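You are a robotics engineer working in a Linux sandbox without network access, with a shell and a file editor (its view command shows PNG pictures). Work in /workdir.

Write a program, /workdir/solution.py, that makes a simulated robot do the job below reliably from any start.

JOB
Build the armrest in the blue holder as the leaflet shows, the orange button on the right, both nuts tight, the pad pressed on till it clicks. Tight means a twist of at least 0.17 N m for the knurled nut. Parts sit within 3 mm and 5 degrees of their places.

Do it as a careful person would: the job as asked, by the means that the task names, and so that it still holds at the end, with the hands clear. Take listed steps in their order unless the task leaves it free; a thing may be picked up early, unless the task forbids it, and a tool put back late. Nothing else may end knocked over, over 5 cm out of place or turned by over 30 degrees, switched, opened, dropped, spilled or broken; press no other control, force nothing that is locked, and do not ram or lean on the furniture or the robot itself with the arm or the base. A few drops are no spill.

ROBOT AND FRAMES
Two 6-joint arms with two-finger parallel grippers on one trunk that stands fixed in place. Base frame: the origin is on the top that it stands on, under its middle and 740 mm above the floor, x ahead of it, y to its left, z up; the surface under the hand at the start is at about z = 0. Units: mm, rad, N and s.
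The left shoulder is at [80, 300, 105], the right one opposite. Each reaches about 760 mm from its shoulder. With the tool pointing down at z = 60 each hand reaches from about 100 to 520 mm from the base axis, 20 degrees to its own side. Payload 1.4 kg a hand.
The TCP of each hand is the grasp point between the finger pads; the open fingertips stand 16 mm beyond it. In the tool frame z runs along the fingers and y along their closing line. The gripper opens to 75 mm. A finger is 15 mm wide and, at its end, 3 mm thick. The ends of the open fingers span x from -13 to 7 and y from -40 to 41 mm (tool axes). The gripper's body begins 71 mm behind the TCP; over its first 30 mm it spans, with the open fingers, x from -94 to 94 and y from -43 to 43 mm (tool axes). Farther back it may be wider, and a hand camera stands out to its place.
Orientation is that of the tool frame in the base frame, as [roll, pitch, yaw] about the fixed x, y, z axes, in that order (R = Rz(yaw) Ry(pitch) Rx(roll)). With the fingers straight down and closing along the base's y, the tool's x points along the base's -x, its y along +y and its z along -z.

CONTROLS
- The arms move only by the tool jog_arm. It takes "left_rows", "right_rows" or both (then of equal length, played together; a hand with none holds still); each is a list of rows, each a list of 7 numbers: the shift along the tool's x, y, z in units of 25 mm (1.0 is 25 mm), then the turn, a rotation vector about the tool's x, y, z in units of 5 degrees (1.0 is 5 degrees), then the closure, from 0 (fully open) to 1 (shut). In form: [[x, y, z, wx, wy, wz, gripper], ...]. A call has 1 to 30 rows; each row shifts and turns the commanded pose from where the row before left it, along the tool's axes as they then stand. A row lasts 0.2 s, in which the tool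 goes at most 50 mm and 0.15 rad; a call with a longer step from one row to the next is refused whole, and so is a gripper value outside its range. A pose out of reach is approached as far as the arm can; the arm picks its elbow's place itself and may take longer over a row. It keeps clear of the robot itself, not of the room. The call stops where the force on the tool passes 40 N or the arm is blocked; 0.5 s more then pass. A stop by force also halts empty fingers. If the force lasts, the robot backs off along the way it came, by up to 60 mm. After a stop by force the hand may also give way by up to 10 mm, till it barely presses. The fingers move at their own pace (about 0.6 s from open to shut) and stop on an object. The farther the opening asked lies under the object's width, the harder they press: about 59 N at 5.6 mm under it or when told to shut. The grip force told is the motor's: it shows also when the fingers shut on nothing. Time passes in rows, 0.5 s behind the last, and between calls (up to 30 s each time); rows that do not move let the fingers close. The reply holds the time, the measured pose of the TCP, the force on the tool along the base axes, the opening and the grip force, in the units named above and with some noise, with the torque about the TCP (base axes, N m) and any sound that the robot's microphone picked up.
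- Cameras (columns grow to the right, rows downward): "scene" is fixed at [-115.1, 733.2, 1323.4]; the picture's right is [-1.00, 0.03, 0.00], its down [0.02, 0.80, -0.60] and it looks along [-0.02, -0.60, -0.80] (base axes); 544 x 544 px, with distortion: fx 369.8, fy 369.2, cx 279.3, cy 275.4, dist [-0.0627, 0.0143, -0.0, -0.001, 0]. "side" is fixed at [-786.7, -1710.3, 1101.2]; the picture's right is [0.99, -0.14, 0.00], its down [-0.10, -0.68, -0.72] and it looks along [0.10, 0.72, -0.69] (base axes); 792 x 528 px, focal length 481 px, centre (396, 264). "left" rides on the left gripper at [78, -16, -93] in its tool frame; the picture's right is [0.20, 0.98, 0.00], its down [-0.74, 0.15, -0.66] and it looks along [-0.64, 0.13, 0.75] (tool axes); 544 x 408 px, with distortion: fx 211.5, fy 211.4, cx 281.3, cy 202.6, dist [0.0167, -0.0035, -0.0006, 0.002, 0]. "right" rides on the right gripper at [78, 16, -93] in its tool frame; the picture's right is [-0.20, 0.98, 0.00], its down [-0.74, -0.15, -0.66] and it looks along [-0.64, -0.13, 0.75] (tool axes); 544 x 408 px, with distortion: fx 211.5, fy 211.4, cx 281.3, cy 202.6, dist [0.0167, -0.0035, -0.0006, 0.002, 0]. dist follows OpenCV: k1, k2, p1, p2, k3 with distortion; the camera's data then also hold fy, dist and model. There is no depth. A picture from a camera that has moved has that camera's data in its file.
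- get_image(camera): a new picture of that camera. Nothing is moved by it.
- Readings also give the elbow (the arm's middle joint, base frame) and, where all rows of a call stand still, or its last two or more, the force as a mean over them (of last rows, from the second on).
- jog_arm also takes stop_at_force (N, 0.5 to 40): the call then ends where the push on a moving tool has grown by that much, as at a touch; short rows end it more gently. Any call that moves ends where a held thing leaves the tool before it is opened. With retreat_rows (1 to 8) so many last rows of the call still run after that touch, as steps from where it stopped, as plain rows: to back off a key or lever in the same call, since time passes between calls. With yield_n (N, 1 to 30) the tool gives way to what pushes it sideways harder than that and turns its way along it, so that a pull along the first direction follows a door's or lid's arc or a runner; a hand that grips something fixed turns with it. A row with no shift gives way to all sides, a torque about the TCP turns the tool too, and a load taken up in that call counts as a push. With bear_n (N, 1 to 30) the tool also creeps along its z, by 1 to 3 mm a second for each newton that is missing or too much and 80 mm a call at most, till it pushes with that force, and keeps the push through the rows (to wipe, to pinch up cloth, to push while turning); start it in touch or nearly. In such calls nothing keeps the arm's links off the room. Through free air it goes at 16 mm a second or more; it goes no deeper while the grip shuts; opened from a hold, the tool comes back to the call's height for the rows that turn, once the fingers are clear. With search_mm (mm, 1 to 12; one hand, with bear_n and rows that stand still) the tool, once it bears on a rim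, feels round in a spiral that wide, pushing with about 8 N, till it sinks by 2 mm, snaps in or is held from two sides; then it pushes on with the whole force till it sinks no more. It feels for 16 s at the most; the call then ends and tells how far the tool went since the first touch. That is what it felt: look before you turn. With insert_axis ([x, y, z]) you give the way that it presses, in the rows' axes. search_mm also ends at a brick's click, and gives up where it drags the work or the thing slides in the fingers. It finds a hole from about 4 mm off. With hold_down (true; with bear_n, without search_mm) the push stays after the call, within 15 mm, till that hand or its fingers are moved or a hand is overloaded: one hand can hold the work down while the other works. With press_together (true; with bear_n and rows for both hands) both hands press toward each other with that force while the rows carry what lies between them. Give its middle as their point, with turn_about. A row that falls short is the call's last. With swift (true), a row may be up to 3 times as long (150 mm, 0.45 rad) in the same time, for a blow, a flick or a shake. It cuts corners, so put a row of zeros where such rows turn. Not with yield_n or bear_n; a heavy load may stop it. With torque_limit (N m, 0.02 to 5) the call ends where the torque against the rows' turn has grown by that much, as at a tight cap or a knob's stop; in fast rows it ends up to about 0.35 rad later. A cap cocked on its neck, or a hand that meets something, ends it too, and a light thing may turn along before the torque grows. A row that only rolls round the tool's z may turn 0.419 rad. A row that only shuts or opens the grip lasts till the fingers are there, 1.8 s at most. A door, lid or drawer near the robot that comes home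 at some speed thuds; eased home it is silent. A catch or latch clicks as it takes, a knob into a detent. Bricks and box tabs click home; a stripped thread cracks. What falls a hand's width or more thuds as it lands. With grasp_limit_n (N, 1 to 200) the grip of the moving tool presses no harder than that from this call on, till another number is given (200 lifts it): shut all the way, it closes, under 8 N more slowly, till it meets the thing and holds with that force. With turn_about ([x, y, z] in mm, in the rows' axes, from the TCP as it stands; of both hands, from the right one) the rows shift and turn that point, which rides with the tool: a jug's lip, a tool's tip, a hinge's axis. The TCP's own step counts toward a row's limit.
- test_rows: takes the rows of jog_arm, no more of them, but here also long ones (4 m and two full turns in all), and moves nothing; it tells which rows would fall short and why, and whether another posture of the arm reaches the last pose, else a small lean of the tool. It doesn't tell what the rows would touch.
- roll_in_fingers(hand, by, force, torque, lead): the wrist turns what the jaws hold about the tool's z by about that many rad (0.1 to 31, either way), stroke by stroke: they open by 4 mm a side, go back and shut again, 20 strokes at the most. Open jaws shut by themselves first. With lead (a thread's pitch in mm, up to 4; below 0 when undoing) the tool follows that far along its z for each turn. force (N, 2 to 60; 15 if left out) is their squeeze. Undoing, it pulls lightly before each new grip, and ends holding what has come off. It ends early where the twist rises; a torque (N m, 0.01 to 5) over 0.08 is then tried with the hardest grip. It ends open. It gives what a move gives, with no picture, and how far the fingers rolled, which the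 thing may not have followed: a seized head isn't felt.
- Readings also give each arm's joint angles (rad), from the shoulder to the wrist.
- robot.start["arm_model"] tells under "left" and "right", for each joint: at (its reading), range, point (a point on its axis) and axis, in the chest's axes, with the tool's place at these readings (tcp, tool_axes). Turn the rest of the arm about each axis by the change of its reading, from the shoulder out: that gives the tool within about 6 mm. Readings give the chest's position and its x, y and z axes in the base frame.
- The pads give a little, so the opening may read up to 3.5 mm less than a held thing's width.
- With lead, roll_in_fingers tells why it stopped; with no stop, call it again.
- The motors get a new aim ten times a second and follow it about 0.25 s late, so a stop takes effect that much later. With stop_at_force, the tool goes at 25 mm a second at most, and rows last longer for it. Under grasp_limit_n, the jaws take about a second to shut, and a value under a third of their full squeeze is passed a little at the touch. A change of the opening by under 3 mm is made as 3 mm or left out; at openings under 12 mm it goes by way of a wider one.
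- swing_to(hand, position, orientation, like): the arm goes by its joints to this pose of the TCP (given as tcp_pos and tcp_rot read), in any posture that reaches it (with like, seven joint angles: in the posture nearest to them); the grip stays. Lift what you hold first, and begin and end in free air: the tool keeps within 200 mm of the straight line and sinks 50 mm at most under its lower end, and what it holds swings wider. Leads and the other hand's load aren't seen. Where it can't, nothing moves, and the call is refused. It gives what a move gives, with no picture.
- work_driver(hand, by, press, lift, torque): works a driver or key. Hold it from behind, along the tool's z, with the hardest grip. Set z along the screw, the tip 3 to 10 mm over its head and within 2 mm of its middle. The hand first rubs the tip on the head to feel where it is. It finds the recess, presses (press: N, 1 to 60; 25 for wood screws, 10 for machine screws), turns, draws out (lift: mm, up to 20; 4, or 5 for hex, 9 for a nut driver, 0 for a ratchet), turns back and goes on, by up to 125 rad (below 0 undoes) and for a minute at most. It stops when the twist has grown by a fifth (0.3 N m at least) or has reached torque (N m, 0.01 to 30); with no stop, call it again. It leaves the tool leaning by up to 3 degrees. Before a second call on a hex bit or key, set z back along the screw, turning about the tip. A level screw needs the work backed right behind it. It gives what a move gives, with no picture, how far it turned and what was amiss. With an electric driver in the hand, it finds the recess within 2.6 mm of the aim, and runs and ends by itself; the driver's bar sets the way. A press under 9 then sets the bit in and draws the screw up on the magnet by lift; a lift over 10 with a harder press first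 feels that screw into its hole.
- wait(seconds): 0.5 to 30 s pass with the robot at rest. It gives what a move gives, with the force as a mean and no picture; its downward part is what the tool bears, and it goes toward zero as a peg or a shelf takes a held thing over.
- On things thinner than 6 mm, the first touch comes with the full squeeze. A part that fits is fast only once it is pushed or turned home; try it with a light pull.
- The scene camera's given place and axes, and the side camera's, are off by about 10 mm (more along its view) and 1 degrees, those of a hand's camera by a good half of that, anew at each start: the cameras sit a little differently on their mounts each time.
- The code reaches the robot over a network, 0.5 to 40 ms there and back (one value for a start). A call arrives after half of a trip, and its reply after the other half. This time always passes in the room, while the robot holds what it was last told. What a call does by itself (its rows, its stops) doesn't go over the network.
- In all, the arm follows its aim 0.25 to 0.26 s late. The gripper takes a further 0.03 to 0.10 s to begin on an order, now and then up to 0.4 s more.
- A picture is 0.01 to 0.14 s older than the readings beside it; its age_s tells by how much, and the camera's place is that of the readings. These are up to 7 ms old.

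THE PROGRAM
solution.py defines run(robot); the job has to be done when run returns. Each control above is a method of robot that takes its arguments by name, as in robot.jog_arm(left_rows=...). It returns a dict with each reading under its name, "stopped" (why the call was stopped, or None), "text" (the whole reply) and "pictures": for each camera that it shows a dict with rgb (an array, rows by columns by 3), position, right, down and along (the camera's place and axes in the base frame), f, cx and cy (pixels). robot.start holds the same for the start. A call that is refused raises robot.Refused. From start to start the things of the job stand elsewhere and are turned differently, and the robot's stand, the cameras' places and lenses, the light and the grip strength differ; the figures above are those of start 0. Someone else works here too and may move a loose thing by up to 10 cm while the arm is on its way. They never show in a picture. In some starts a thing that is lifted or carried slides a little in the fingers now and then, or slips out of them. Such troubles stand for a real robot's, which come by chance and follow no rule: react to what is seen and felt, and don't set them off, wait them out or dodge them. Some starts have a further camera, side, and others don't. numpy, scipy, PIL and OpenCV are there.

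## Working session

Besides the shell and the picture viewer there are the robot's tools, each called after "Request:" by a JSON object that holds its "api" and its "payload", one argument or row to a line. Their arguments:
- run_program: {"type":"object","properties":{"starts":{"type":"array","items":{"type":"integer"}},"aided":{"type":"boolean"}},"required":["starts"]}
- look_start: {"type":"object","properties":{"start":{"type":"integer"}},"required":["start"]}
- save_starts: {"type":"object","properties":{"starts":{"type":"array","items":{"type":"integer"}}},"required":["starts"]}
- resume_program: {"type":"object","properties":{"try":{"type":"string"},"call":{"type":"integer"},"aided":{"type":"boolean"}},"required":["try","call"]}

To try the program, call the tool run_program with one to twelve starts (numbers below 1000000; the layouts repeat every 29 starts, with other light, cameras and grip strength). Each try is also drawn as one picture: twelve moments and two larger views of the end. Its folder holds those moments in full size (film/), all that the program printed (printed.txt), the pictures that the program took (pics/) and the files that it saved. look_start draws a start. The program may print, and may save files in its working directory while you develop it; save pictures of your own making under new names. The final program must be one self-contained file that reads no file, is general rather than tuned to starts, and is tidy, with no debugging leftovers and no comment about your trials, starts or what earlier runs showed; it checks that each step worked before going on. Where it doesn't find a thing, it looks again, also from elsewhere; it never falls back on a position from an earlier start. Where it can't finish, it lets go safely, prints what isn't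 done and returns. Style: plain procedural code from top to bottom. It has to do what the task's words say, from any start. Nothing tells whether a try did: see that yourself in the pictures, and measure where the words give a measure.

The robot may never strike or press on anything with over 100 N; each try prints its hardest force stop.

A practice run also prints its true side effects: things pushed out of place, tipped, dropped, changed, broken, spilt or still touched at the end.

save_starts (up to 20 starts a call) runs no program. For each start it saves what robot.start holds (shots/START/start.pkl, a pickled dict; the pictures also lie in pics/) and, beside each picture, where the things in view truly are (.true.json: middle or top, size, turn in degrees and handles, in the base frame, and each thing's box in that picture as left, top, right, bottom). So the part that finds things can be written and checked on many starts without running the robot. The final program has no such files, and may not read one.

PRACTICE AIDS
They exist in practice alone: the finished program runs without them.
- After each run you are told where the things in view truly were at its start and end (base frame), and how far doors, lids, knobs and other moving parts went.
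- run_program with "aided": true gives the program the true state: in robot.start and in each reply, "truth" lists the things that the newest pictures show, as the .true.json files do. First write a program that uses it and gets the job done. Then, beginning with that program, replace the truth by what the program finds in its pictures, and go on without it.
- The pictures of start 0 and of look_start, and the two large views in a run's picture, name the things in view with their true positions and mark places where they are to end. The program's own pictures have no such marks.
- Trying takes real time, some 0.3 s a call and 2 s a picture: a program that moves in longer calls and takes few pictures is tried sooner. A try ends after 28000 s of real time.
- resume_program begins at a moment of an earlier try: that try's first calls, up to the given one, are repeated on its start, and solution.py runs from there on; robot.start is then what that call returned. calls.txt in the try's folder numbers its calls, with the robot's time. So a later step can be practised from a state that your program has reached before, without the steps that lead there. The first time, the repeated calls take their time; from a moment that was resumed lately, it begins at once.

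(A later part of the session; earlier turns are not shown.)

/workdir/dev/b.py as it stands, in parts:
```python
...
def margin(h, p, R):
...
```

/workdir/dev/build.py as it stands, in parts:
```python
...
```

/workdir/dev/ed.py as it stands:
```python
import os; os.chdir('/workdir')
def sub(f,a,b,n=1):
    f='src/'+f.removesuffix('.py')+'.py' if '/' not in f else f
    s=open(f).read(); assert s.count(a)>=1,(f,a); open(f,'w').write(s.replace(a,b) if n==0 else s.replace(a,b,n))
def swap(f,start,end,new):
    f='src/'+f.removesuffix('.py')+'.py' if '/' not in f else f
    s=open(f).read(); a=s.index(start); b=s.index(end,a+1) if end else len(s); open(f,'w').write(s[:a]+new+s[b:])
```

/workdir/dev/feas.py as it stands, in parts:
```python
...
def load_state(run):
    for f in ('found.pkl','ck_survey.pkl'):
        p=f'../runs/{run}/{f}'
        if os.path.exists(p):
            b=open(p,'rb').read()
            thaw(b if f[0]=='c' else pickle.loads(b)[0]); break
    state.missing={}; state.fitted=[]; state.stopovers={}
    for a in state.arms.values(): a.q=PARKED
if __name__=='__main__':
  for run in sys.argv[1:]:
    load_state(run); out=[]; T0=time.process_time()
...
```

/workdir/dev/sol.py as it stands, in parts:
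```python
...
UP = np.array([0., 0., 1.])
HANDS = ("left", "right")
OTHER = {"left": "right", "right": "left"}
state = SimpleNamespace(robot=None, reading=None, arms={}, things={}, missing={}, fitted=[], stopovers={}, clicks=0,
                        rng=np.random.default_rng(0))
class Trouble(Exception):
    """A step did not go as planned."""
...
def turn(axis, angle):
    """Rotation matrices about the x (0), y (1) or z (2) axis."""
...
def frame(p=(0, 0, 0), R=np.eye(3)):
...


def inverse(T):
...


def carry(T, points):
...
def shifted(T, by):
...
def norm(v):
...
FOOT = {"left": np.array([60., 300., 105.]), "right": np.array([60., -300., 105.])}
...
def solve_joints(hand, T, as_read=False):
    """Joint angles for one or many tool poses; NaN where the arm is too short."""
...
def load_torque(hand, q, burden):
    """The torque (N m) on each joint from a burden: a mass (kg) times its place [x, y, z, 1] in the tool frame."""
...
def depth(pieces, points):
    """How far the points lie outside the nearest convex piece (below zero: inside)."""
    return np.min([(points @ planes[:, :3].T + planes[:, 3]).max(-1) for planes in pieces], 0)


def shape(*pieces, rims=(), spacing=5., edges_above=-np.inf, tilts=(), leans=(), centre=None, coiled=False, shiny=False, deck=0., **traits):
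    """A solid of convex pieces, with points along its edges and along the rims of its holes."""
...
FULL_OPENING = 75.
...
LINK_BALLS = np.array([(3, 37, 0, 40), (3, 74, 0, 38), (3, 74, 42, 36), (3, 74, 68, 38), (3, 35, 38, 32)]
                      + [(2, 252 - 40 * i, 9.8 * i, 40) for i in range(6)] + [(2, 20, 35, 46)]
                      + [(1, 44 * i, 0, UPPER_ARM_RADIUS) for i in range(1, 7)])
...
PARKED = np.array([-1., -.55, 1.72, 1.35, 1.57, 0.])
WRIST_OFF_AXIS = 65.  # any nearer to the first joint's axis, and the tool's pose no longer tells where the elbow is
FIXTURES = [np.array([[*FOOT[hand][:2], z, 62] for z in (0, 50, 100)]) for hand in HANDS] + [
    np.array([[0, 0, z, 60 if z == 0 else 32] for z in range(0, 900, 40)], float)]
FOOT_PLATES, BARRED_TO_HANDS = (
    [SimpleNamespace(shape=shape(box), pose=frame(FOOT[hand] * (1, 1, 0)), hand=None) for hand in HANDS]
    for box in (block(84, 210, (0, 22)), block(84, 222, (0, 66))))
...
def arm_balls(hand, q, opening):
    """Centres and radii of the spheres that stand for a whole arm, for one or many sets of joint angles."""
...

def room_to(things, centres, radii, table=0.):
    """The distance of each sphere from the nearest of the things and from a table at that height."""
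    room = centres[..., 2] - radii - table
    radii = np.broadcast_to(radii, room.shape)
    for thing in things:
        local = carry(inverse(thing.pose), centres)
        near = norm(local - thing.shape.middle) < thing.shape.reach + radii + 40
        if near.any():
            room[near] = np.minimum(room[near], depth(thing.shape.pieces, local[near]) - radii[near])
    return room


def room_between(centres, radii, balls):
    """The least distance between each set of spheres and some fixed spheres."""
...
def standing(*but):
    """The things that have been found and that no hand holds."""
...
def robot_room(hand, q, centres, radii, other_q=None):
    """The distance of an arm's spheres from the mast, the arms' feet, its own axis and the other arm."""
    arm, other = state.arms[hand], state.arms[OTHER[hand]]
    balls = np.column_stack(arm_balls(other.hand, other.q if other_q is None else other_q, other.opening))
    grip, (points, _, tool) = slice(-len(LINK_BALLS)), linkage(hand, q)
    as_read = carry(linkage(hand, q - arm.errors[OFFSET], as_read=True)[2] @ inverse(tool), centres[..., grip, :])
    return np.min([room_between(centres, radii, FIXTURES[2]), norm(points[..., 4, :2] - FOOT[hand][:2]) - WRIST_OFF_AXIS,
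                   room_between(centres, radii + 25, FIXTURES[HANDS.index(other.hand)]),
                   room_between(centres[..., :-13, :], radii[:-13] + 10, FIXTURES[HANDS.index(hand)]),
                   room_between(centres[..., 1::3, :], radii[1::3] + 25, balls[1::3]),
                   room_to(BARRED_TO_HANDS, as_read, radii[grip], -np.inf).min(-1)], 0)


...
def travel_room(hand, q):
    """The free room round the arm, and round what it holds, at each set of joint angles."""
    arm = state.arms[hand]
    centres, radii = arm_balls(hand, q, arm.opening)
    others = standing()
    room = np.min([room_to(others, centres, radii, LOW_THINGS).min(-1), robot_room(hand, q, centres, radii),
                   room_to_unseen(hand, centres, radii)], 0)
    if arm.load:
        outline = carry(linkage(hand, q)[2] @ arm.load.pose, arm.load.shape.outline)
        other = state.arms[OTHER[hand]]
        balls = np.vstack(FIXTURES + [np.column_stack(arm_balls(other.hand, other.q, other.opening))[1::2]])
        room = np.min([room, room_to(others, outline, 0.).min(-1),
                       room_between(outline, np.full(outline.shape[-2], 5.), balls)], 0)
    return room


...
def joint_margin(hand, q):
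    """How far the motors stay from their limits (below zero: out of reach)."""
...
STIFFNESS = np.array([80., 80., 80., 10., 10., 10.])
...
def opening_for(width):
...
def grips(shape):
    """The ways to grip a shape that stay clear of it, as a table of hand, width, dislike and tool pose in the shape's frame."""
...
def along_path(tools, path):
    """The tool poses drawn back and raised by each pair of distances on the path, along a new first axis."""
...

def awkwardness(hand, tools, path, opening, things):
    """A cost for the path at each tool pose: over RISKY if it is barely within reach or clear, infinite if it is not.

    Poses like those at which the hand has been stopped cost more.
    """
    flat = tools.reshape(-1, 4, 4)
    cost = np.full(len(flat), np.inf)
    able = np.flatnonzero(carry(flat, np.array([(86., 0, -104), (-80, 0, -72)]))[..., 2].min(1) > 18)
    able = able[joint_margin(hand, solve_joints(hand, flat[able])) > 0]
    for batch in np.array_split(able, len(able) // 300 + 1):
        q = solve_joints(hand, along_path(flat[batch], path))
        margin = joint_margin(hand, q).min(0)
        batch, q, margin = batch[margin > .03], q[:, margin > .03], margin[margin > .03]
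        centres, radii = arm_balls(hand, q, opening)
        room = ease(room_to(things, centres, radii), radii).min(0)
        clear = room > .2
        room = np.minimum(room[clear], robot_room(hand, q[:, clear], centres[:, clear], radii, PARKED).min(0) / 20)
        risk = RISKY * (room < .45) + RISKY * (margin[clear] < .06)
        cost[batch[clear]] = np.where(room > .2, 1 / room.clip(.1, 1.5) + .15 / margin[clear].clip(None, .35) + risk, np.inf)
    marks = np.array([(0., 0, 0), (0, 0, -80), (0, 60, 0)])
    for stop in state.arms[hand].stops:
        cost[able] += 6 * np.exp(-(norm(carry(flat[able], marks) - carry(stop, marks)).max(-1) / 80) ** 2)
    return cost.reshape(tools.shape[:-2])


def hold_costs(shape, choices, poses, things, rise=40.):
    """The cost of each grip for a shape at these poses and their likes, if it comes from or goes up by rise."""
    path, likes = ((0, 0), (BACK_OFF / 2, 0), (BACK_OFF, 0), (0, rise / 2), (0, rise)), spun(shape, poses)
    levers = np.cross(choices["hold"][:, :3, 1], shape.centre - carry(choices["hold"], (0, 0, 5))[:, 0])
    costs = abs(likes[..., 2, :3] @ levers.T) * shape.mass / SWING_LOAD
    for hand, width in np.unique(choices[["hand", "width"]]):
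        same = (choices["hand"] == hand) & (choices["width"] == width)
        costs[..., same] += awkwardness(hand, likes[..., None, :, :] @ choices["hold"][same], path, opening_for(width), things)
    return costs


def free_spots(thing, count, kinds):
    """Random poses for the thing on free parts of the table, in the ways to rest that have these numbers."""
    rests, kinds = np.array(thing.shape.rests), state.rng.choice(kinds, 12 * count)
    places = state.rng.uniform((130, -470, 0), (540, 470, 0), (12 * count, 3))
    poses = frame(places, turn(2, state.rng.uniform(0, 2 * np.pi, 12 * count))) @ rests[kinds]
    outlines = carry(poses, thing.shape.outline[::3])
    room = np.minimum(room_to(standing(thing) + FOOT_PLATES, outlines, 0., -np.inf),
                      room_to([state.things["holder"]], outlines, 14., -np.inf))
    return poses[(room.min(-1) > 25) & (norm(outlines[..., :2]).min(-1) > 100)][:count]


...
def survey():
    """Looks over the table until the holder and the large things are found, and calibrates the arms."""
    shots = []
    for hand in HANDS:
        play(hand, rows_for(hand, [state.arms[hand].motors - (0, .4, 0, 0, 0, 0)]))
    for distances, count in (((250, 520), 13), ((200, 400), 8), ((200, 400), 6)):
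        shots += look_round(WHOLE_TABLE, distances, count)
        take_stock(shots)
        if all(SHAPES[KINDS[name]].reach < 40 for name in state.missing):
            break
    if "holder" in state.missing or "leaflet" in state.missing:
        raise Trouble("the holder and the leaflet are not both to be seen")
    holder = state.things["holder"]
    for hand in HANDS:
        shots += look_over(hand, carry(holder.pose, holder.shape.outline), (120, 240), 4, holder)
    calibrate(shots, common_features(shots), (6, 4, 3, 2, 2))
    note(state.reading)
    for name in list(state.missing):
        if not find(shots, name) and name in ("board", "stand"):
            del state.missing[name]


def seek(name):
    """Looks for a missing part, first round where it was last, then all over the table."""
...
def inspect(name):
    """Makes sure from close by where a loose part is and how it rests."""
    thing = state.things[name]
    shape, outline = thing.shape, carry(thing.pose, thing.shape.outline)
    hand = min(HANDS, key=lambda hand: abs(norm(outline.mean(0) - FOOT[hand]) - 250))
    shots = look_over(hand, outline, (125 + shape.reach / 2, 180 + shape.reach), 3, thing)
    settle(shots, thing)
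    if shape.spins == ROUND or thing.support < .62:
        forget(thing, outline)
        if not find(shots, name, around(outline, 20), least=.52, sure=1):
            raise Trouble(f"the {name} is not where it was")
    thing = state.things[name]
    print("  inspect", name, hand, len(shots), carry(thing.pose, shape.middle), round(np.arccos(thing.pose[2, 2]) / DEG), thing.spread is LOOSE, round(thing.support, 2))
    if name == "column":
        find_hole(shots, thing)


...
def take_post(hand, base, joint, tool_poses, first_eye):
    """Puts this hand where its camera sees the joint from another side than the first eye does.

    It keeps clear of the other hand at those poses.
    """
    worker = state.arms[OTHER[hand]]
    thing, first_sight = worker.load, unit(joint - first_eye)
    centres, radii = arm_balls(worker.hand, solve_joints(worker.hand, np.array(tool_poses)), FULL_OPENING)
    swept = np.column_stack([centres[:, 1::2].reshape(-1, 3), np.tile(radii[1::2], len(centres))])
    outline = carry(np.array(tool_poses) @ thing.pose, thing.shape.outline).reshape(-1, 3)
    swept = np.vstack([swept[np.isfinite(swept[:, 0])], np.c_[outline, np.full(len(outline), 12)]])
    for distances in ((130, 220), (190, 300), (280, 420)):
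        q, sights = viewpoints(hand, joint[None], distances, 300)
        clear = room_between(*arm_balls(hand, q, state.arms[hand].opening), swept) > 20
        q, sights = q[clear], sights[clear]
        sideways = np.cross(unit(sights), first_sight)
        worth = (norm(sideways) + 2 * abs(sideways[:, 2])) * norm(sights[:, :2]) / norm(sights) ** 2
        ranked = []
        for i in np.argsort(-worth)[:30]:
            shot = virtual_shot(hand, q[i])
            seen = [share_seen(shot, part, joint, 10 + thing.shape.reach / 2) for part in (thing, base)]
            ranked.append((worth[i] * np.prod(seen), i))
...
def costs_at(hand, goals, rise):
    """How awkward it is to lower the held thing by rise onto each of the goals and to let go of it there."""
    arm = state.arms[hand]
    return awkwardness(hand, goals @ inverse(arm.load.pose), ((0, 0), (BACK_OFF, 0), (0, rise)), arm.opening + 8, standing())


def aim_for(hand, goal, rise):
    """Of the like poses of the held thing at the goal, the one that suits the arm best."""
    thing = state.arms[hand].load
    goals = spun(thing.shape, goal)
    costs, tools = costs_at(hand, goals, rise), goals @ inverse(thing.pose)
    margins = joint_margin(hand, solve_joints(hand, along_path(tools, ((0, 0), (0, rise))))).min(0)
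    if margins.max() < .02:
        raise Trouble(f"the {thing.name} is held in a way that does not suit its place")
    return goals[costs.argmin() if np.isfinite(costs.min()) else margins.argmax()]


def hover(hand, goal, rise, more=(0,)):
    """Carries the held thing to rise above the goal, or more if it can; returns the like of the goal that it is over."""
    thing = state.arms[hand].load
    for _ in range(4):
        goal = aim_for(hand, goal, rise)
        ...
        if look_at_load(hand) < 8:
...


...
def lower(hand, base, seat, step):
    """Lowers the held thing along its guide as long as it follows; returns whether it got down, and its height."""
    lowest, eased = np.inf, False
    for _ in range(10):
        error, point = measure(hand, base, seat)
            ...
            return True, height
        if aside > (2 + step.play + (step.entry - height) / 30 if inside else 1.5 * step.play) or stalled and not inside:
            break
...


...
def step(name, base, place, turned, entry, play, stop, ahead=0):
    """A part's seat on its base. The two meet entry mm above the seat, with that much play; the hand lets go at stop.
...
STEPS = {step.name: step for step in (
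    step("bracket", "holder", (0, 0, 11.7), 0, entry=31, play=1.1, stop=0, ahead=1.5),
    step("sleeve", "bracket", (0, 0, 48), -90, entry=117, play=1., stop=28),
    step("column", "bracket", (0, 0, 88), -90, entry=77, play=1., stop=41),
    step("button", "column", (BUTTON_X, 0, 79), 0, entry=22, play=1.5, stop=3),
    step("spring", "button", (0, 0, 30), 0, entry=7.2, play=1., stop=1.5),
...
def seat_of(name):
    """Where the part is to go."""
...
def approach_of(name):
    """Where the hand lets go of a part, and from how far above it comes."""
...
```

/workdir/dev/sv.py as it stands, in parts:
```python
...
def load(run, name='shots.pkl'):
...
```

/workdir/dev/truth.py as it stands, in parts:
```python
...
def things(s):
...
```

View /workdir/view/a.png

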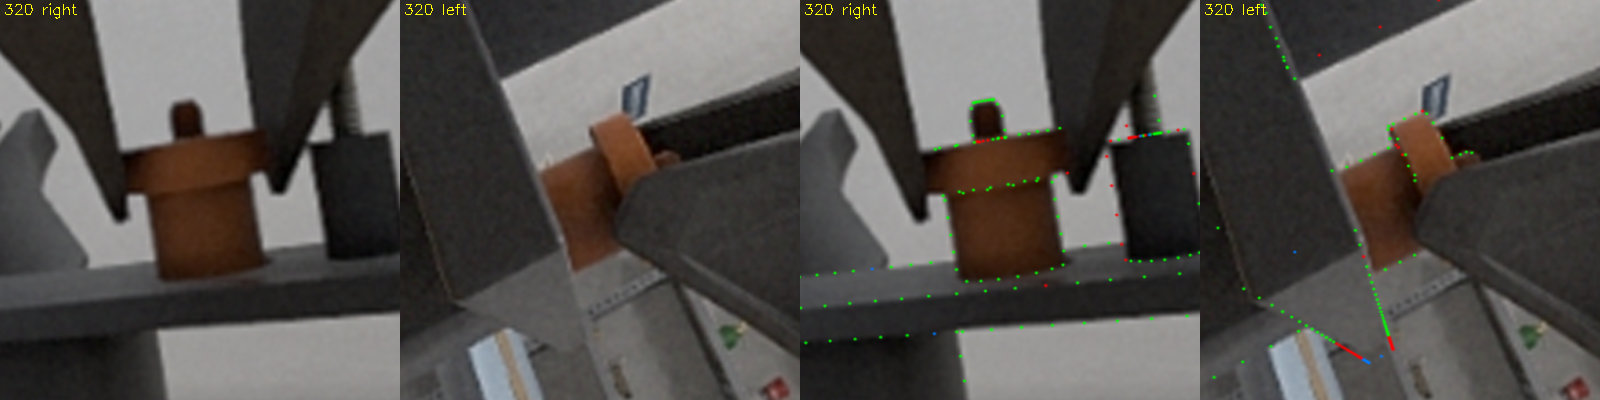

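```bash
cd /workdir && export OPENBLAS_NUM_THREADS=1 && cat > dev/e.py <<'E'
from ed import *
# mast, padded spheres
sub('d_arm','''FIXTURES = [np.array([[*FOOT[hand][:2], z, 62] for z in (0, 50, 100)]) for hand in HANDS] + [
    np.array([[0, 0, z, 60 if z == 0 else 32] for z in range(0, 900, 40)], float)]
''','''MAST = np.vstack([(0, 0, 0, 60), np.linspace((0, 0, 40, 32), (0, 0, 160, 32), 4), np.linspace((-14, 0, 100, 32), (-164, 0, 518, 32), 11),
                  (-162, 0, 580, 45), (-162, 0, 650, 45), (-89, 0, 588, 45)])
FIXTURES = [np.array([[*FOOT[hand][:2], z, 62] for z in (0, 50, 100)]) for hand in HANDS] + [MAST]
''')
sub('d_arm','''def room_to(things''','''def padded(centres, radii):
    """Fewer and larger spheres for an arm, which the other arm's must not touch."""
    links = len(radii) - len(LINK_BALLS)
    kept = np.r_[1:links:3, links:len(radii)]
    return centres[..., kept, :], (radii + 12 + np.r_[np.zeros(links), 35 * (LINK_BALLS[:, 0] == 2)])[kept]


def room_to(things''')
sub('d_arm','''np.column_stack(arm_balls(other.hand, other.q if other_q is None else other_q, other.opening))''','''np.column_stack(padded(*arm_balls(other.hand, other.q if other_q is None else other_q, other.opening)))''')
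sub('d_arm','''room_between(centres, radii, FIXTURES[2]),''','''room_between(centres, radii, MAST),''')
sub('d_arm','''room_between(centres[..., 1::3, :], radii[1::3] + 25, balls[1::3]),''','''room_between(*padded(centres, radii), balls),''')
sub('d_arm','''    arm = state.arms[hand]
    centres, radii = arm_balls(hand, q, arm.opening)
    others = standing()
''','''    arm, other = state.arms[hand], state.arms[OTHER[hand]]
    centres, radii = arm_balls(hand, q, arm.opening)
    others = standing() + ([SimpleNamespace(shape=other.load.shape, pose=other.pose @ other.load.pose)] if other.load else [])
''')
sub('d_arm','''        other = state.arms[OTHER[hand]]
        balls = np.vstack(FIXTURES''','''        balls = np.vstack(FIXTURES''')
sub('i_handle','''    centres, radii = arm_balls(worker.hand, solve_joints(worker.hand, np.array(tool_poses)), FULL_OPENING)
    swept = np.column_stack([centres[:, 1::2].reshape(-1, 3), np.tile(radii[1::2], len(centres))])
''','''    centres, radii = padded(*arm_balls(worker.hand, solve_joints(worker.hand, np.array(tool_poses)), FULL_OPENING))
    swept = np.column_stack([centres.reshape(-1, 3), np.tile(radii, len(centres))])
''')
sub('i_handle','''room_between(*arm_balls(hand, q, state.arms[hand].opening), swept) > 20''','''room_between(*padded(*arm_balls(hand, q, state.arms[hand].opening)), swept) > 5''')
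# table
sub('g_plan','''    return poses[(room.min(-1) > 25) & (norm(outlines[..., :2]).min(-1) > 100)][:count]''','''    on_table = depth([state.table], outlines[..., :2]).max(-1) < -10
    return poses[on_table & (room.min(-1) > 25) & (norm(outlines[..., :2]).min(-1) > 100)][:count]''')
sub('g_plan','''    rests, kinds = np.array(thing.shape.rests), state.rng.choice(kinds, 12 * count)
    places = state.rng.uniform((130, -470, 0), (540, 470, 0), (12 * count, 3))
    poses = frame(places, turn(2, state.rng.uniform(0, 2 * np.pi, 12 * count))) @ rests[kinds]''','''    rests, kinds = np.array(thing.shape.rests), state.rng.choice(kinds, 24 * count)
    places = state.rng.uniform((130, -450, 0), (540, 450, 0), (len(kinds), 3))
    poses = frame(places, turn(2, state.rng.uniform(0, 2 * np.pi, len(kinds)))) @ rests[kinds]''')
sub('b_shapes','''points @ planes[:, :3].T + planes[:, 3]).max(-1)''','''points @ planes[:, :-1].T + planes[:, -1]).max(-1)''')
sub('h_z_look','''            del state.missing[name]
''','''            del state.missing[name]
    borne = [carry(thing.pose, thing.shape.corners) for thing in standing(state.things["wall"]) + FOOT_PLATES]
    state.table = ConvexHull(np.vstack(borne)[:, :2]).equations  # there is table at least between the things that it bears
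''')
# sag
sub('g_plan','''def awkwardness(hand, tools, path, opening, things):''','''def awkwardness(hand, tools, path, opening, things, mass=0.):''')
sub('g_plan','''    Poses like those at which the hand has been stopped cost more.''','''    Poses in which the mass makes the arm sag far, and those like the ones at which the hand has been stopped, cost more.''')
sub('g_plan','''        cost[batch[clear]] = np.where(room > .2, 1 / room.clip(.1, 1.5) + .15 / margin[clear].clip(None, .35) + risk, np.inf)
''','''        sag = mass / 9.81e-3 * (load_torque(hand, q[0, clear], np.array([0, 0, 0, 1.])) ** 2 / STIFFNESS).sum(-1)
        cost[batch[clear]] = np.where(room > .2, 1 / room.clip(.1, 1.5) + .15 / margin[clear].clip(None, .35) + risk + (sag / 40) ** 4, np.inf)
''')
sub('g_plan','''path, opening_for(width), things)''','''path, opening_for(width), things, shape.mass)''')
sub('i_handle','''arm.opening + 8, standing())''','''arm.opening + 8, standing(),
                       arm.load.shape.mass)''')
swap('i_handle','''    costs, tools = costs_at(hand, goals, rise), goals''','''def hover''','''    margins = joint_margin(hand, solve_joints(hand, along_path(goals @ inverse(thing.pose), ((0, 0), (0, rise))))).min(0)
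    if margins.max() < .02:
        raise Trouble(f"the {thing.name} is held in a way that does not suit its place")
    costs = np.min([costs_at(hand, shifted(goals, UP * short), rise - short) + 4 * short for short in (0, 2.5, 5)], 0)
    return goals[costs.argmin() if np.isfinite(costs.min()) else margins.argmax()]


''')
sub('k_job','''entry=22, play=1.5, stop=3''','''entry=22, play=1.5, stop=6''')
sub('i_handle','''    lowest, eased = np.inf, False
''','''    lowest, eased, stalls = np.inf, False, 0
''')
sub('i_handle','''        if aside > (2 + step.play + (step.entry - height) / 30 if inside else 1.5 * step.play) or stalled and not inside:''','''        stalls = stalls + 1 if stalled else 0
        if aside > (2 + step.play + (step.entry - height) / 30 if inside else 1.5 * step.play) or stalls > 4 * inside:''')
sub('h_z_look','''least=.52, sure=1)''','''least=.45 if shape.coiled else .52, sure=1)''')
sub('dev/feas.py','''    for a in state.arms.values(): a.q=PARKED
''','''    for a in state.arms.values(): a.q=PARKED
    state.table = ConvexHull(np.vstack([carry(t.pose, t.shape.corners) for t in standing(state.things["wall"]) + FOOT_PLATES])[:, :2]).equations
''')
E
cd dev && python e.py && cd .. && python dev/build.py && cd dev && python feas.py 041_start146 041_start147 041_start148 041_start149 041_start151 041_start152
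```

```text
1 [271.   3.] bra:[button]r6>l11>l4w6x0l45 sle:r4w54x-0l45 col:l4w40x2l50 but:r3w28x0l40 spr:l3w11x3l40 cov:r4w47x1l40 fir:l5w22x-4l35/r100 sec:r10>r5w22x-3l35/l105 pad:r4w58x1l45 49s 206
2 [ 278. -102.] bra:r8>l4w6x0l35 sle:l5w24x-10l45 col:l12>l7>l4w40x2l50 but:r4w28x2l50 spr:NONE(no hand) cov:l4w47x1l40 fir:r6w22x1l35/r80 sec:r8>r5w22x2l35/l110 pad:r8>l4w58x1l45 60s 206
3 [263. 198.] bra:l22>l6w6x-0l35 sle:l6w54x-0l35 col:l17>r13w40x53l50 but:r3w28x2l40 spr:l3w11x5l35 cov:r7w47x31l45 fir:l5w22x0l35/r100 sec:l5w22x4l40/l55 pad:r8w58x-36l45 66s 235
4 [286. -52.] bra:l14>r6w6x0l40 sle:l7>r4w54x-0l45 col:r8>l4w40x2l50 but:l3w28x-4l40 spr:l4w11x-4l35 cov:r4w47x-1l40 fir:r5w22x4l35/r95 sec:r13>r5w22x-1l35/l110 pad:r6w58x-1l45 61s 235
6 [278. 202.] bra:l5w6x-0l50 sle:l5w54x-0l40 col:l17>r13w40x53l55 but:r3w28x-2l45 spr:l3w11x-4l40 cov:r8w47x-61l45 fir:r5w22x1l40/r110 sec:l4w22x-1l45/l65 pad:r11w58x-71l45 43s 235
7 [270. 105.] bra:r7w6x0l55 sle:l4w24x9l35 col:l15>l10>l5w40x2l50 but:l4w28x1l50 spr:l3w11x4l35 cov:r4w47x-1l45 fir:r10>l5w22x-4l35/r110 sec:l5w22x3l35/l80 pad:r4w58x-1l45 55s 265
```

```bash
cd /workdir && export OPENBLAS_NUM_THREADS=1 && grep -n "spring" runs/041_start147/log.txt | cut -c1-220 | head -40; cd dev; cat > t.py <<'E'
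from feas import *
np.set_printoptions(precision=2,suppress=True,linewidth=200)
load_state('041_start147')
for n in list(STEPS)[:4]: state.things[n].pose=seat_of(n); state.fitted.append(n)
t=state.things['spring']; print(t.pose, carry(t.pose,t.shape.corners)[:,2].min())
ch=grips(t.shape); c=hold_costs(t.shape,ch,t.pose,standing(t)); g,r=approach_of('spring'); c2=hold_costs(t.shape,ch,g,standing(t),r)
print(c.min(), c2.min())
for n,o in state.things.items(): print(n, carry(o.pose,o.shape.middle))
E
python t.py
```

```text
176:  spring     192  | [363 -50   6] y-110 t90 c0.50 s0.68 m0.29 | [361 -49   6] y-165 t0 c0.48 s0.50 m0.24
177:  inspect spring right 3 [362.51 -49.58   5.54] 90 False 0.68
178:Trying again: no hand can take the spring to its seat.
179:  spring     201  | [363 -50   6] y22 t0 c0.56 s0.47 m0.26 | [365 -50   5] y-95 t90 c0.53 s0.57 m0.26
180:Trying again: the spring is not where it was.
181:  spring     211  | [363 -48   6] y79 t90 c0.46 s0.58 m0.23 | [363 -49   6] y-55 t0 c0.45 s0.47 m0.21 | [ 327 -156    6] y-67 t0L c0.34 s0.23 m0.02
182:  spring     216  | [364 -49   5] y-91 t90 c0.53 s0.63 m0.28 | [363 -49   6] y83 t0 c0.55 s0.44 m0.24
183:  inspect spring right 3 [363.78 -49.06   4.95] 90 False 0.63
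184:move spring left 16.4 11.5 [252.39 324.6    5.4 ] [ 0. -1.  0.]
185:  pick spring [ 0.65 58.49] [ 0.59 -0.03  0.18 -0.    0.   -0.23] 610
186:  pick spring [ 0.63 65.77] [-0.94 -0.21  0.36 -0.    0.   -0.23] 612
191:  spring     224  | [254 320   5] y32 t0 c0.61 s0.45 m0.27 | [254 321   5] y-153 t90 c0.63 s0.48 m0.26
192:Trying again: the spring is not where it was.
193:  spring     227  | [254 321   6] y-156 t90 c0.64 s0.62 m0.34 | [253 321   6] y-82 t0 c0.66 s0.49 m0.32
194:  spring     229  | [253 320   6] y69 t0 c0.57 s0.40 m0.23 | [254 322   5] y-180 t90 c0.55 s0.43 m0.20
195:Trying again: the spring is not where it was.
196:  spring     232  | [254 321   6] y-12 t0 c0.64 s0.63 m0.40 | [254 321   6] y23 t90 c0.65 s0.57 m0.32
197:  spring     234  | [254 321   5] y30 t90 c0.60 s0.61 m0.31 | [253 321   6] y112 t0 c0.63 s0.45 m0.29
198:  inspect spring left 3 [253.79 320.69   4.92] 90 False 0.61
199:move spring left 4.1 10.8 None [-1.    0.   -0.09]
200:  pick spring [ 0.67 60.54] [-0.12 -0.95  0.04 -0.   -0.   -0.12] 664
201:  pick spring [ 0.75 69.34] [ 0.13 -1.51  0.13 -0.01 -0.   -0.17] 666
204:== checkpoint spring_held call 670 t 1007.8 cpu 236
206:  guide spring [ -2.3  -1.  -21.4   0.8   0.2  -0. ] [[0.84, 0.88], [0.9, 0.92]] 677
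207:  guide spring [ -1.    1.  -15.1   0.2  -0.2   0.4] [[0.8, 0.88], [0.81, 0.92]] 680
208:  guide spring [ -1.2   0.8 -14.9   0.5  -0.3   0.3] [[0.74, 0.89], [0.91, 0.89]] 683
209:  guide spring [ -1.1  -0.3 -11.4  -0.2  -0.5   0.4] [[0.48, 0.63], [0.9, 0.91]] 686
210:  guide spring [-0.6 -1.3 -5.3 -0.   0.1  0.7] [[0.84, 0.3], [0.94, 0.91]] 689
211:  guide spring [-0.6  0.5 -4.4  0.4  0.2  0.2] [[0.82, 0.07], [0.91, 0.93]] 692
212:  guide spring [-0.1 -0.  -0.7  0.6  0.3 -0.1] [[0.82, 0.08], [0.9, 0.94]] 695
213:  seated spring [0.38 0.24 0.04] [ 0.8  84.17]
215:  seated spring [ 0.2  -0.79  1.79] [  0.42 290.29]
217:== checkpoint spring call 707 t 1057.9 cpu 242
[[ -0.95  -0.33   0.   364.05]
 [  0.33  -0.95   0.   -48.88]
 [  0.     0.     1.    -0.18]
 [  0.     0.     0.     1.  ]] -0.18166878851853824
inf 1.1047687061472913
leaflet [ 590.98 -409.96  130.52]
pad [ 410.61 -392.93   15.54]
column [ 278.13 -102.25  167.41]
cover [435.16  48.53  12.69]
board [ 201.91 -213.04    3.7 ]
stand [351.08 243.25  15.21]
bracket [ 336.45 -102.95   94.27]
holder [ 331.53 -102.97   21.08]
button [ 277.7  -149.22  197.56]
sleeve [ 277.92 -102.34   79.91]
first nut [ 225.95 -414.56    5.38]
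second nut [ 189.8  -311.09   13.64]
spring [364.05 -48.88   5.57]
wall [ 726.64 -411.92  451.62]
```

```bash
cd /workdir && python dev/build.py lib.py spy.py x_job.py
```

```text
(no output)
```

Request:
{"api": "run_program", "payload": {
  "starts": [148,151,153,154,155,156]
}}

```text
start 148: the program ran to its end; ended at 913 s after 536 calls; force stops 0; side effects: ar nut1 is still touched; picture: runs/043_start148/film.png
truly, at the start (base frame, mm): arm bracket middle [495.0, 296.0, 83.0], turned 73.0 degrees; guide sleeve middle [301.0, 334.0, 20.0], turned 15.0 degrees; arm column middle [192.0, 390.0, 68.0], turned 94.0 degrees; height button middle [168.0, 136.0, 19.0], turned -43.0 degrees; head cover middle [338.0, -115.0, 13.0], turned -94.0 degrees; arm pad middle [440.0, -57.0, 16.0], turned -85.0 degrees; column stand middle [366.0, 500.0, 16.0], turned -90.0 degrees; fittings board middle [256.0, -30.0, 6.0], turned -90.0 degrees; leaflet middle [608.0, 24.0, 133.0], turned -91.0 degrees
truly, at the end (base frame, mm): arm bracket middle [335.0, 200.0, 95.0], turned -90.0 degrees; guide sleeve middle [277.0, 199.0, 80.0], turned 90.0 degrees; arm column middle [277.0, 200.0, 168.0], turned -90.0 degrees; head cover middle [277.0, 200.0, 211.0], turned -90.0 degrees; knurled nut middle [273.0, 127.0, 275.0], turned 95.0 degrees; knurled nut middle [276.0, -98.0, 14.0], turned 158.0 degrees; arm pad middle [450.0, -124.0, 16.0], turned -85.0 degrees; column stand middle [366.0, 500.0, 16.0], turned -90.0 degrees; fittings board middle [256.0, -30.0, 6.0], turned -90.0 degrees; leaflet middle [608.0, 24.0, 133.0], turned -91.0 degrees
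  r = _umath_linalg.det(a, signature=signature)
bracket does not go onto the holder. / raise LinAlgError("SVD did not converge") / numpy.linalg.LinAlgError: SVD did not converge
done 6 calls 536 cpu 291 MB 483

start 151: the program ran to its end; ended at 1590 s after 913 calls; force stops 0; side effects: none; picture: runs/043_start151/film.png
truly, at the start (base frame, mm): arm bracket middle [538.0, 230.0, 83.0], turned -78.0 degrees; guide sleeve middle [349.0, 368.0, 20.0], turned -161.0 degrees; arm column middle [173.0, 483.0, 68.0], turned 65.0 degrees; height button middle [172.0, 122.0, 27.0], turned -38.0 degrees; head cover middle [333.0, -47.0, 13.0], turned -83.0 degrees; knurled nut middle [271.0, -218.0, 6.0], turned -99.0 degrees; arm pad middle [437.0, -66.0, 16.0], turned -93.0 degrees; column stand middle [366.0, 500.0, 16.0], turned -90.0 degrees; leaflet middle [604.0, -71.0, 133.0], turned -92.0 degrees; fittings board middle [189.0, 57.0, 6.0], turned -55.0 degrees
truly, at the end (base frame, mm): arm bracket middle [335.0, 200.0, 95.0], turned -91.0 degrees; guide sleeve middle [276.0, 200.0, 80.0], turned -91.0 degrees; arm column middle [276.0, 201.0, 168.0], turned -91.0 degrees; height button middle [276.0, 154.0, 198.0], turned -10.0 degrees; head cover middle [276.0, 201.0, 211.0], turned -91.0 degrees; knurled nut middle [275.0, 126.0, 229.0], turned -25.0 degrees; arm pad middle [276.0, 201.0, 233.0], turned -91.0 degrees; column stand middle [366.0, 500.0, 16.0], turned -90.0 degrees
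spring is not where it was. / cover does not go onto the column. / cover cannot be lined up. / SHORT 854 out of reach, approached as far as the arm can: row 1 (row 1 / STOP 909 stopped in row 5 (right hand): the arm was blocked (hand on s / SOUND 909 heard: snap / ALL DONE
done 9 calls 913 cpu 274 MB 499

start 153: the program ran to its end; ended at 1691 s after 831 calls; force stops 0; side effects: none; picture: runs/043_start153/film.png
truly, at the start (base frame, mm): arm bracket middle [156.0, -37.0, 83.0], turned 148.0 degrees; guide sleeve middle [474.0, 173.0, 20.0], turned -83.0 degrees; arm column middle [447.0, 362.0, 68.0], turned -84.0 degrees; height button middle [245.0, -162.0, 27.0], turned -26.0 degrees; head cover middle [344.0, -253.0, 13.0], turned -90.0 degrees; knurled nut middle [303.0, -439.0, 6.0], turned 4.0 degrees; arm pad middle [424.0, -224.0, 16.0], turned -96.0 degrees; column stand middle [360.0, 377.0, 16.0], turned -114.0 degrees; leaflet middle [588.0, -300.0, 133.0], turned -92.0 degrees; fittings board middle [255.0, -224.0, 6.0], turned -91.0 degrees
truly, at the end (base frame, mm): arm bracket middle [335.0, 0.0, 95.0], turned -91.0 degrees; guide sleeve middle [276.0, 0.0, 80.0], turned -91.0 degrees; arm column middle [276.0, 1.0, 168.0], turned -91.0 degrees; height button middle [275.0, -46.0, 198.0], turned -47.0 degrees; head cover middle [277.0, 0.0, 211.0], turned -91.0 degrees; arm pad middle [277.0, 0.0, 233.0], turned -91.0 degrees; column stand middle [360.0, 377.0, 16.0], turned -114.0 degrees; fittings board middle [255.0, -224.0, 6.0], turned -91.0 degrees
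spring is not where it was. / spring is not where it was. / spring is not where it was. / spring is not where it was. / spring is not where it was. / spring is not where it was. / spring is not where it was. / SOUND 828 heard: snap / ALL DONE
done 9 calls 831 cpu 286 MB 470

start 154: the program ran to its end; ended at 1757 s after 1043 calls; force stops 0; side effects: none; picture: runs/043_start154/film.png
truly, at the start (base frame, mm): arm bracket middle [153.0, 136.0, 83.0], turned 14.0 degrees; guide sleeve middle [451.0, 199.0, 20.0], turned -125.0 degrees; arm column middle [468.0, 293.0, 68.0], turned 171.0 degrees; height button middle [328.0, 3.0, 19.0], turned -137.0 degrees; head cover middle [337.0, -162.0, 13.0], turned 100.0 degrees; knurled nut middle [239.0, -45.0, 6.0], turned -31.0 degrees; knurled nut middle [265.0, -257.0, 6.0], turned -87.0 degrees; arm pad middle [431.0, -140.0, 16.0], turned -92.0 degrees; column stand middle [366.0, 400.0, 16.0], turned -90.0 degrees; leaflet middle [605.0, -134.0, 133.0], turned -86.0 degrees; fittings board middle [124.0, -82.0, 6.0], turned -75.0 degrees
truly, at the end (base frame, mm): arm bracket middle [335.0, 100.0, 95.0], turned -91.0 degrees; guide sleeve middle [276.0, 100.0, 80.0], turned -91.0 degrees; arm column middle [276.0, 100.0, 168.0], turned -91.0 degrees; height button middle [275.0, 54.0, 198.0], turned -66.0 degrees; head cover middle [276.0, 101.0, 211.0], turned 89.0 degrees; knurled nut middle [277.0, 175.0, 229.0], turned -36.0 degrees; knurled nut middle [275.0, 26.0, 229.0], turned -95.0 degrees; arm pad middle [276.0, 101.0, 233.0], turned -91.0 degrees; column stand middle [366.0, 400.0, 16.0], turned -90.0 degrees
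bracket does not go onto the holder. / cover does not go onto the column. / Trying again: no free way for the left arm. / SHORT 843 out of reach, approached as far as the arm can: row 1 (row 1 / SHORT 848 out of reach, approached as far as the arm can: row 1 (row 1 / pad does not go onto the cover. / pad does not go onto the cover. / SOUND 1040 heard: snap / ALL DONE
done 9 calls 1043 cpu 314 MB 473

start 155: the program ran to its end; ended at 1427 s after 802 calls; force stops 0; side effects: none; picture: runs/043_start155/film.png
truly, at the start (base frame, mm): arm bracket middle [192.0, 388.0, 83.0], turned 98.0 degrees; guide sleeve middle [197.0, 104.0, 20.0], turned -34.0 degrees; arm column middle [445.0, 401.0, 68.0], turned -54.0 degrees; height button middle [315.0, -2.0, 19.0], turned -130.0 degrees; head cover middle [460.0, 199.0, 13.0], turned 99.0 degrees; knurled nut middle [332.0, -150.0, 6.0], turned 46.0 degrees; arm pad middle [406.0, -143.0, 16.0], turned -88.0 degrees; column stand middle [360.0, 353.0, 16.0], turned -97.0 degrees; leaflet middle [603.0, -244.0, 133.0], turned -87.0 degrees; fittings board middle [256.0, -130.0, 6.0], turned -90.0 degrees
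truly, at the end (base frame, mm): arm bracket middle [335.0, 100.0, 95.0], turned -91.0 degrees; guide sleeve middle [276.0, 100.0, 80.0], turned -90.0 degrees; arm column middle [276.0, 101.0, 168.0], turned -91.0 degrees; height button middle [275.0, 54.0, 198.0], turned 8.0 degrees; head cover middle [276.0, 101.0, 211.0], turned 89.0 degrees; arm pad middle [276.0, 101.0, 233.0], turned -91.0 degrees; column stand middle [360.0, 353.0, 16.0], turned -97.0 degrees; fittings board middle [256.0, -130.0, 6.0], turned -90.0 degrees
bracket does not go onto the holder. / SOUND 799 heard: snap / ALL DONE
done 9 calls 802 cpu 235 MB 468

start 156: the program ran to its end; ended at 1801 s after 994 calls; force stops 0; side effects: none; picture: runs/043_start156/film.png
truly, at the start (base frame, mm): arm bracket middle [242.0, 259.0, 83.0], turned 164.0 degrees; guide sleeve middle [125.0, 4.0, 20.0], turned 30.0 degrees; arm column middle [585.0, 395.0, 18.0], turned 128.0 degrees; height button middle [99.0, -54.0, 19.0], turned 100.0 degrees; head cover middle [340.0, -240.0, 13.0], turned -89.0 degrees; arm pad middle [423.0, -187.0, 16.0], turned -92.0 degrees; column stand middle [470.0, 244.0, 16.0], turned -63.0 degrees; fittings board middle [260.0, -230.0, 6.0], turned -87.0 degrees; leaflet middle [600.0, -209.0, 133.0], turned -88.0 degrees
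truly, at the end (base frame, mm): arm bracket middle [335.0, 0.0, 95.0], turned -90.0 degrees; guide sleeve middle [276.0, 0.0, 80.0], turned -90.0 degrees; arm column middle [276.0, 0.0, 168.0], turned -91.0 degrees; head cover middle [276.0, 0.0, 211.0], turned -91.0 degrees; arm pad middle [276.0, 0.0, 233.0], turned -91.0 degrees; fittings board middle [260.0, -230.0, 6.0], turned -87.0 degrees; column stand middle [470.0, 244.0, 16.0], turned -63.0 degrees
bracket does not go onto the holder. / button does not go onto the column. / first nut is not where it was. / first nut is not where it was. / SOUND 991 heard: snap / ALL DONE
done 9 calls 994 cpu 312 MB 572
```

```bash
cd /workdir; tail -32 runs/043_start148/log.txt | cut -c1-200; echo ------; grep -n "spring" runs/043_start153/log.txt | cut -c1-230 | head -40
```

```text
  File "solution.py", line 2138, in fit_part
    guide_on(hand, step)
    ~~~~~~~~^^^^^^^^^^^^
  File "solution.py", line 1902, in guide_on
    seat, shots = bring_over(hand, base, step)
                  ~~~~~~~~~~^^^^^^^^^^^^^^^^^^
  File "solution.py", line 1830, in bring_over
    steer(hand, shifted(tool, UP * (min(step.entry + 12, height) - step.stop)), GRIP_TOLERANCE * 3)
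    ~~~~~^^^^^^^^^^^^^^^^^^^^^^^^^^^^^^^^^^^^^^^^^^^^^^^^^^^^^^^^^^^^^^^^^^^^^^^^^^^^^^^^^^^^^^^^^^
  File "solution.py", line 1396, in steer
    if glide(hand, error) if norm(error[:3]) > 7 else trim(hand, error, arm.pose[:3, 3], tolerance):
       ~~~~~^^^^^^^^^^^^^
  File "solution.py", line 1373, in glide
    return drive(hand, motor_angles(hand, q, arm.way), **options)
  File "solution.py", line 582, in drive
    stopped = play(hand, rows_for(hand, commands) + still(hand, 1), **options)
                         ~~~~~~~~^^^^^^^^^^^^^^^^
  File "solution.py", line 531, in rows_for
    path = spaced(hand, solve_joints(hand, arm.command, as_read=True), commands, 1.)
  File "solution.py", line 522, in spaced
    steps = np.array([gap(a, b) for a, b in zip(poses, poses[1:])])
                      ~~~^^^^^^
  File "solution.py", line 71, in gap
    return np.r_[B[:3, 3] - A[:3, 3], Rotation.from_matrix(B[:3, :3] @ A[:3, :3].T).as_rotvec()]
                                      ~~~~~~~~~~~~~~~~~~~~^^^^^^^^^^^^^^^^^^^^^^^^^
  File "scipy/spatial/transform/_rotation.pyx", line 1159, in scipy.spatial.transform._rotation.Rotation.from_matrix
    u, s, vh = gufunc(a, signature=signature)
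               ~~~~~~^^^^^^^^^^^^^^^^^^^^^^^^
    raise LinAlgError("SVD did not converge")
numpy.linalg.LinAlgError: SVD did not converge
------
96:  spring     160  | [ 154 -207    5] y-90 t0 c0.66 s0.73 m0.48 | [ 156 -206    5] y-177 t90 c0.60 s0.43 m0.22
97:  inspect spring right 3 [ 154.46 -206.58    5.43] 0 False 0.73
98:move spring left 3.8 10.8 None [-0.64  0.   -0.77]
99:  pick spring [ 0.35 58.28] [-0.08  0.4  -0.11 -0.   -0.    0.  ] 322
100:Trying again: the spring is not where it was.
101:  spring     174  | [ 155 -206    5] y122 t0 c0.65 s0.77 m0.50 | [ 155 -205    5] y44 t90 c0.64 s0.37 m0.20
102:  inspect spring right 3 [ 155.29 -206.1     5.31] 0 False 0.77
103:move spring left 3.7 10.8 None [-0.64  0.   -0.77]
104:  pick spring [ 0.45 56.73] [ 0.42 -0.88  0.22  0.    0.   -0.01] 334
105:  pick spring [ 0.25 66.38] [ 0.52 -1.46  0.64 -0.01  0.01 -0.  ] 337
106:Trying again: the spring is not where it was.
107:  spring     183  | [ 155 -206    6] y-11 t0 c0.65 s0.70 m0.46 | [ 154 -205    6] y-145 t90 c0.66 s0.51 m0.29
108:  inspect spring right 3 [ 154.86 -205.51    5.62] 0 False 0.7
109:move spring left 3.7 10.8 None [-0.64  0.   -0.77]
110:  pick spring [ 0.4  58.68] [ 0.45 -0.63  0.43  0.    0.   -0.01] 349
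111:Trying again: the spring is not where it was.
112:  spring     196  | [ 155 -206    6] y-103 t0 c0.64 s0.81 m0.51 | [ 155 -206    5] y24 t90 c0.62 s0.63 m0.33
113:  inspect spring right 3 [ 154.79 -206.1     5.78] 0 False 0.81
114:move spring left 3.7 10.8 None [-0.64  0.   -0.77]
115:  pick spring [ 0.45 57.84] [ 0.29 -0.02 -0.23 -0.    0.    0.01] 361
116:  pick spring [ 0.35 66.15] [ 0.23 -0.14 -0.01 -0.01  0.    0.01] 364
117:Trying again: the spring is not where it was.
118:  spring     203  | [ 155 -205    5] y-176 t0 c0.64 s0.77 m0.49 | [ 155 -205    5] y32 t90 c0.64 s0.54 m0.29
119:  inspect spring right 3 [ 155.08 -205.2     5.47] 0 False 0.77
120:move spring left 3.7 10.8 None [-0.64  0.   -0.77]
121:  pick spring [ 0.41 57.95] [2.18 0.6  1.19 0.04 0.18 0.71] 376
122:  pick spring [ 0.22 65.18] [2.19 0.38 1.6  0.02 0.18 0.72] 378
123:Trying again: the spring is not where it was.
124:  spring     216  | [ 155 -206    6] y164 t0 c0.66 s0.71 m0.46 | [ 155 -205    5] y33 t90 c0.64 s0.52 m0.28
125:  inspect spring right 3 [ 155.32 -205.98    5.57] 0 False 0.71
126:move spring left 3.9 10.8 None [-0.64  0.   -0.77]
127:  pick spring [ 0.38 57.52] [ 0.11 -0.11 -0.02  0.    0.    0.01] 390
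128:Trying again: the spring is not where it was.
129:  spring     226  | [ 155 -206    6] y176 t0 c0.64 s0.84 m0.54 | [ 155 -206    5] y-151 t90 c0.58 s0.62 m0.31
130:  inspect spring right 3 [ 154.99 -205.84    5.65] 0 False 0.84
131:move spring left 3.9 10.8 None [-0.64  0.   -0.77]
132:  pick spring [ 0.36 57.81] [ 0.07  0.14 -0.19  0.   -0.    0.01] 403
133:Trying again: the spring is not where it was.
134:  spring     236  | [ 156 -206    5] y5 t0 c0.61 s0.79 m0.48 | [ 156 -207    5] y-110 t90 c0.63 s0.54 m0.29
135:  inspect spring right 3 [ 155.7  -206.19    5.27] 0 False 0.79
```

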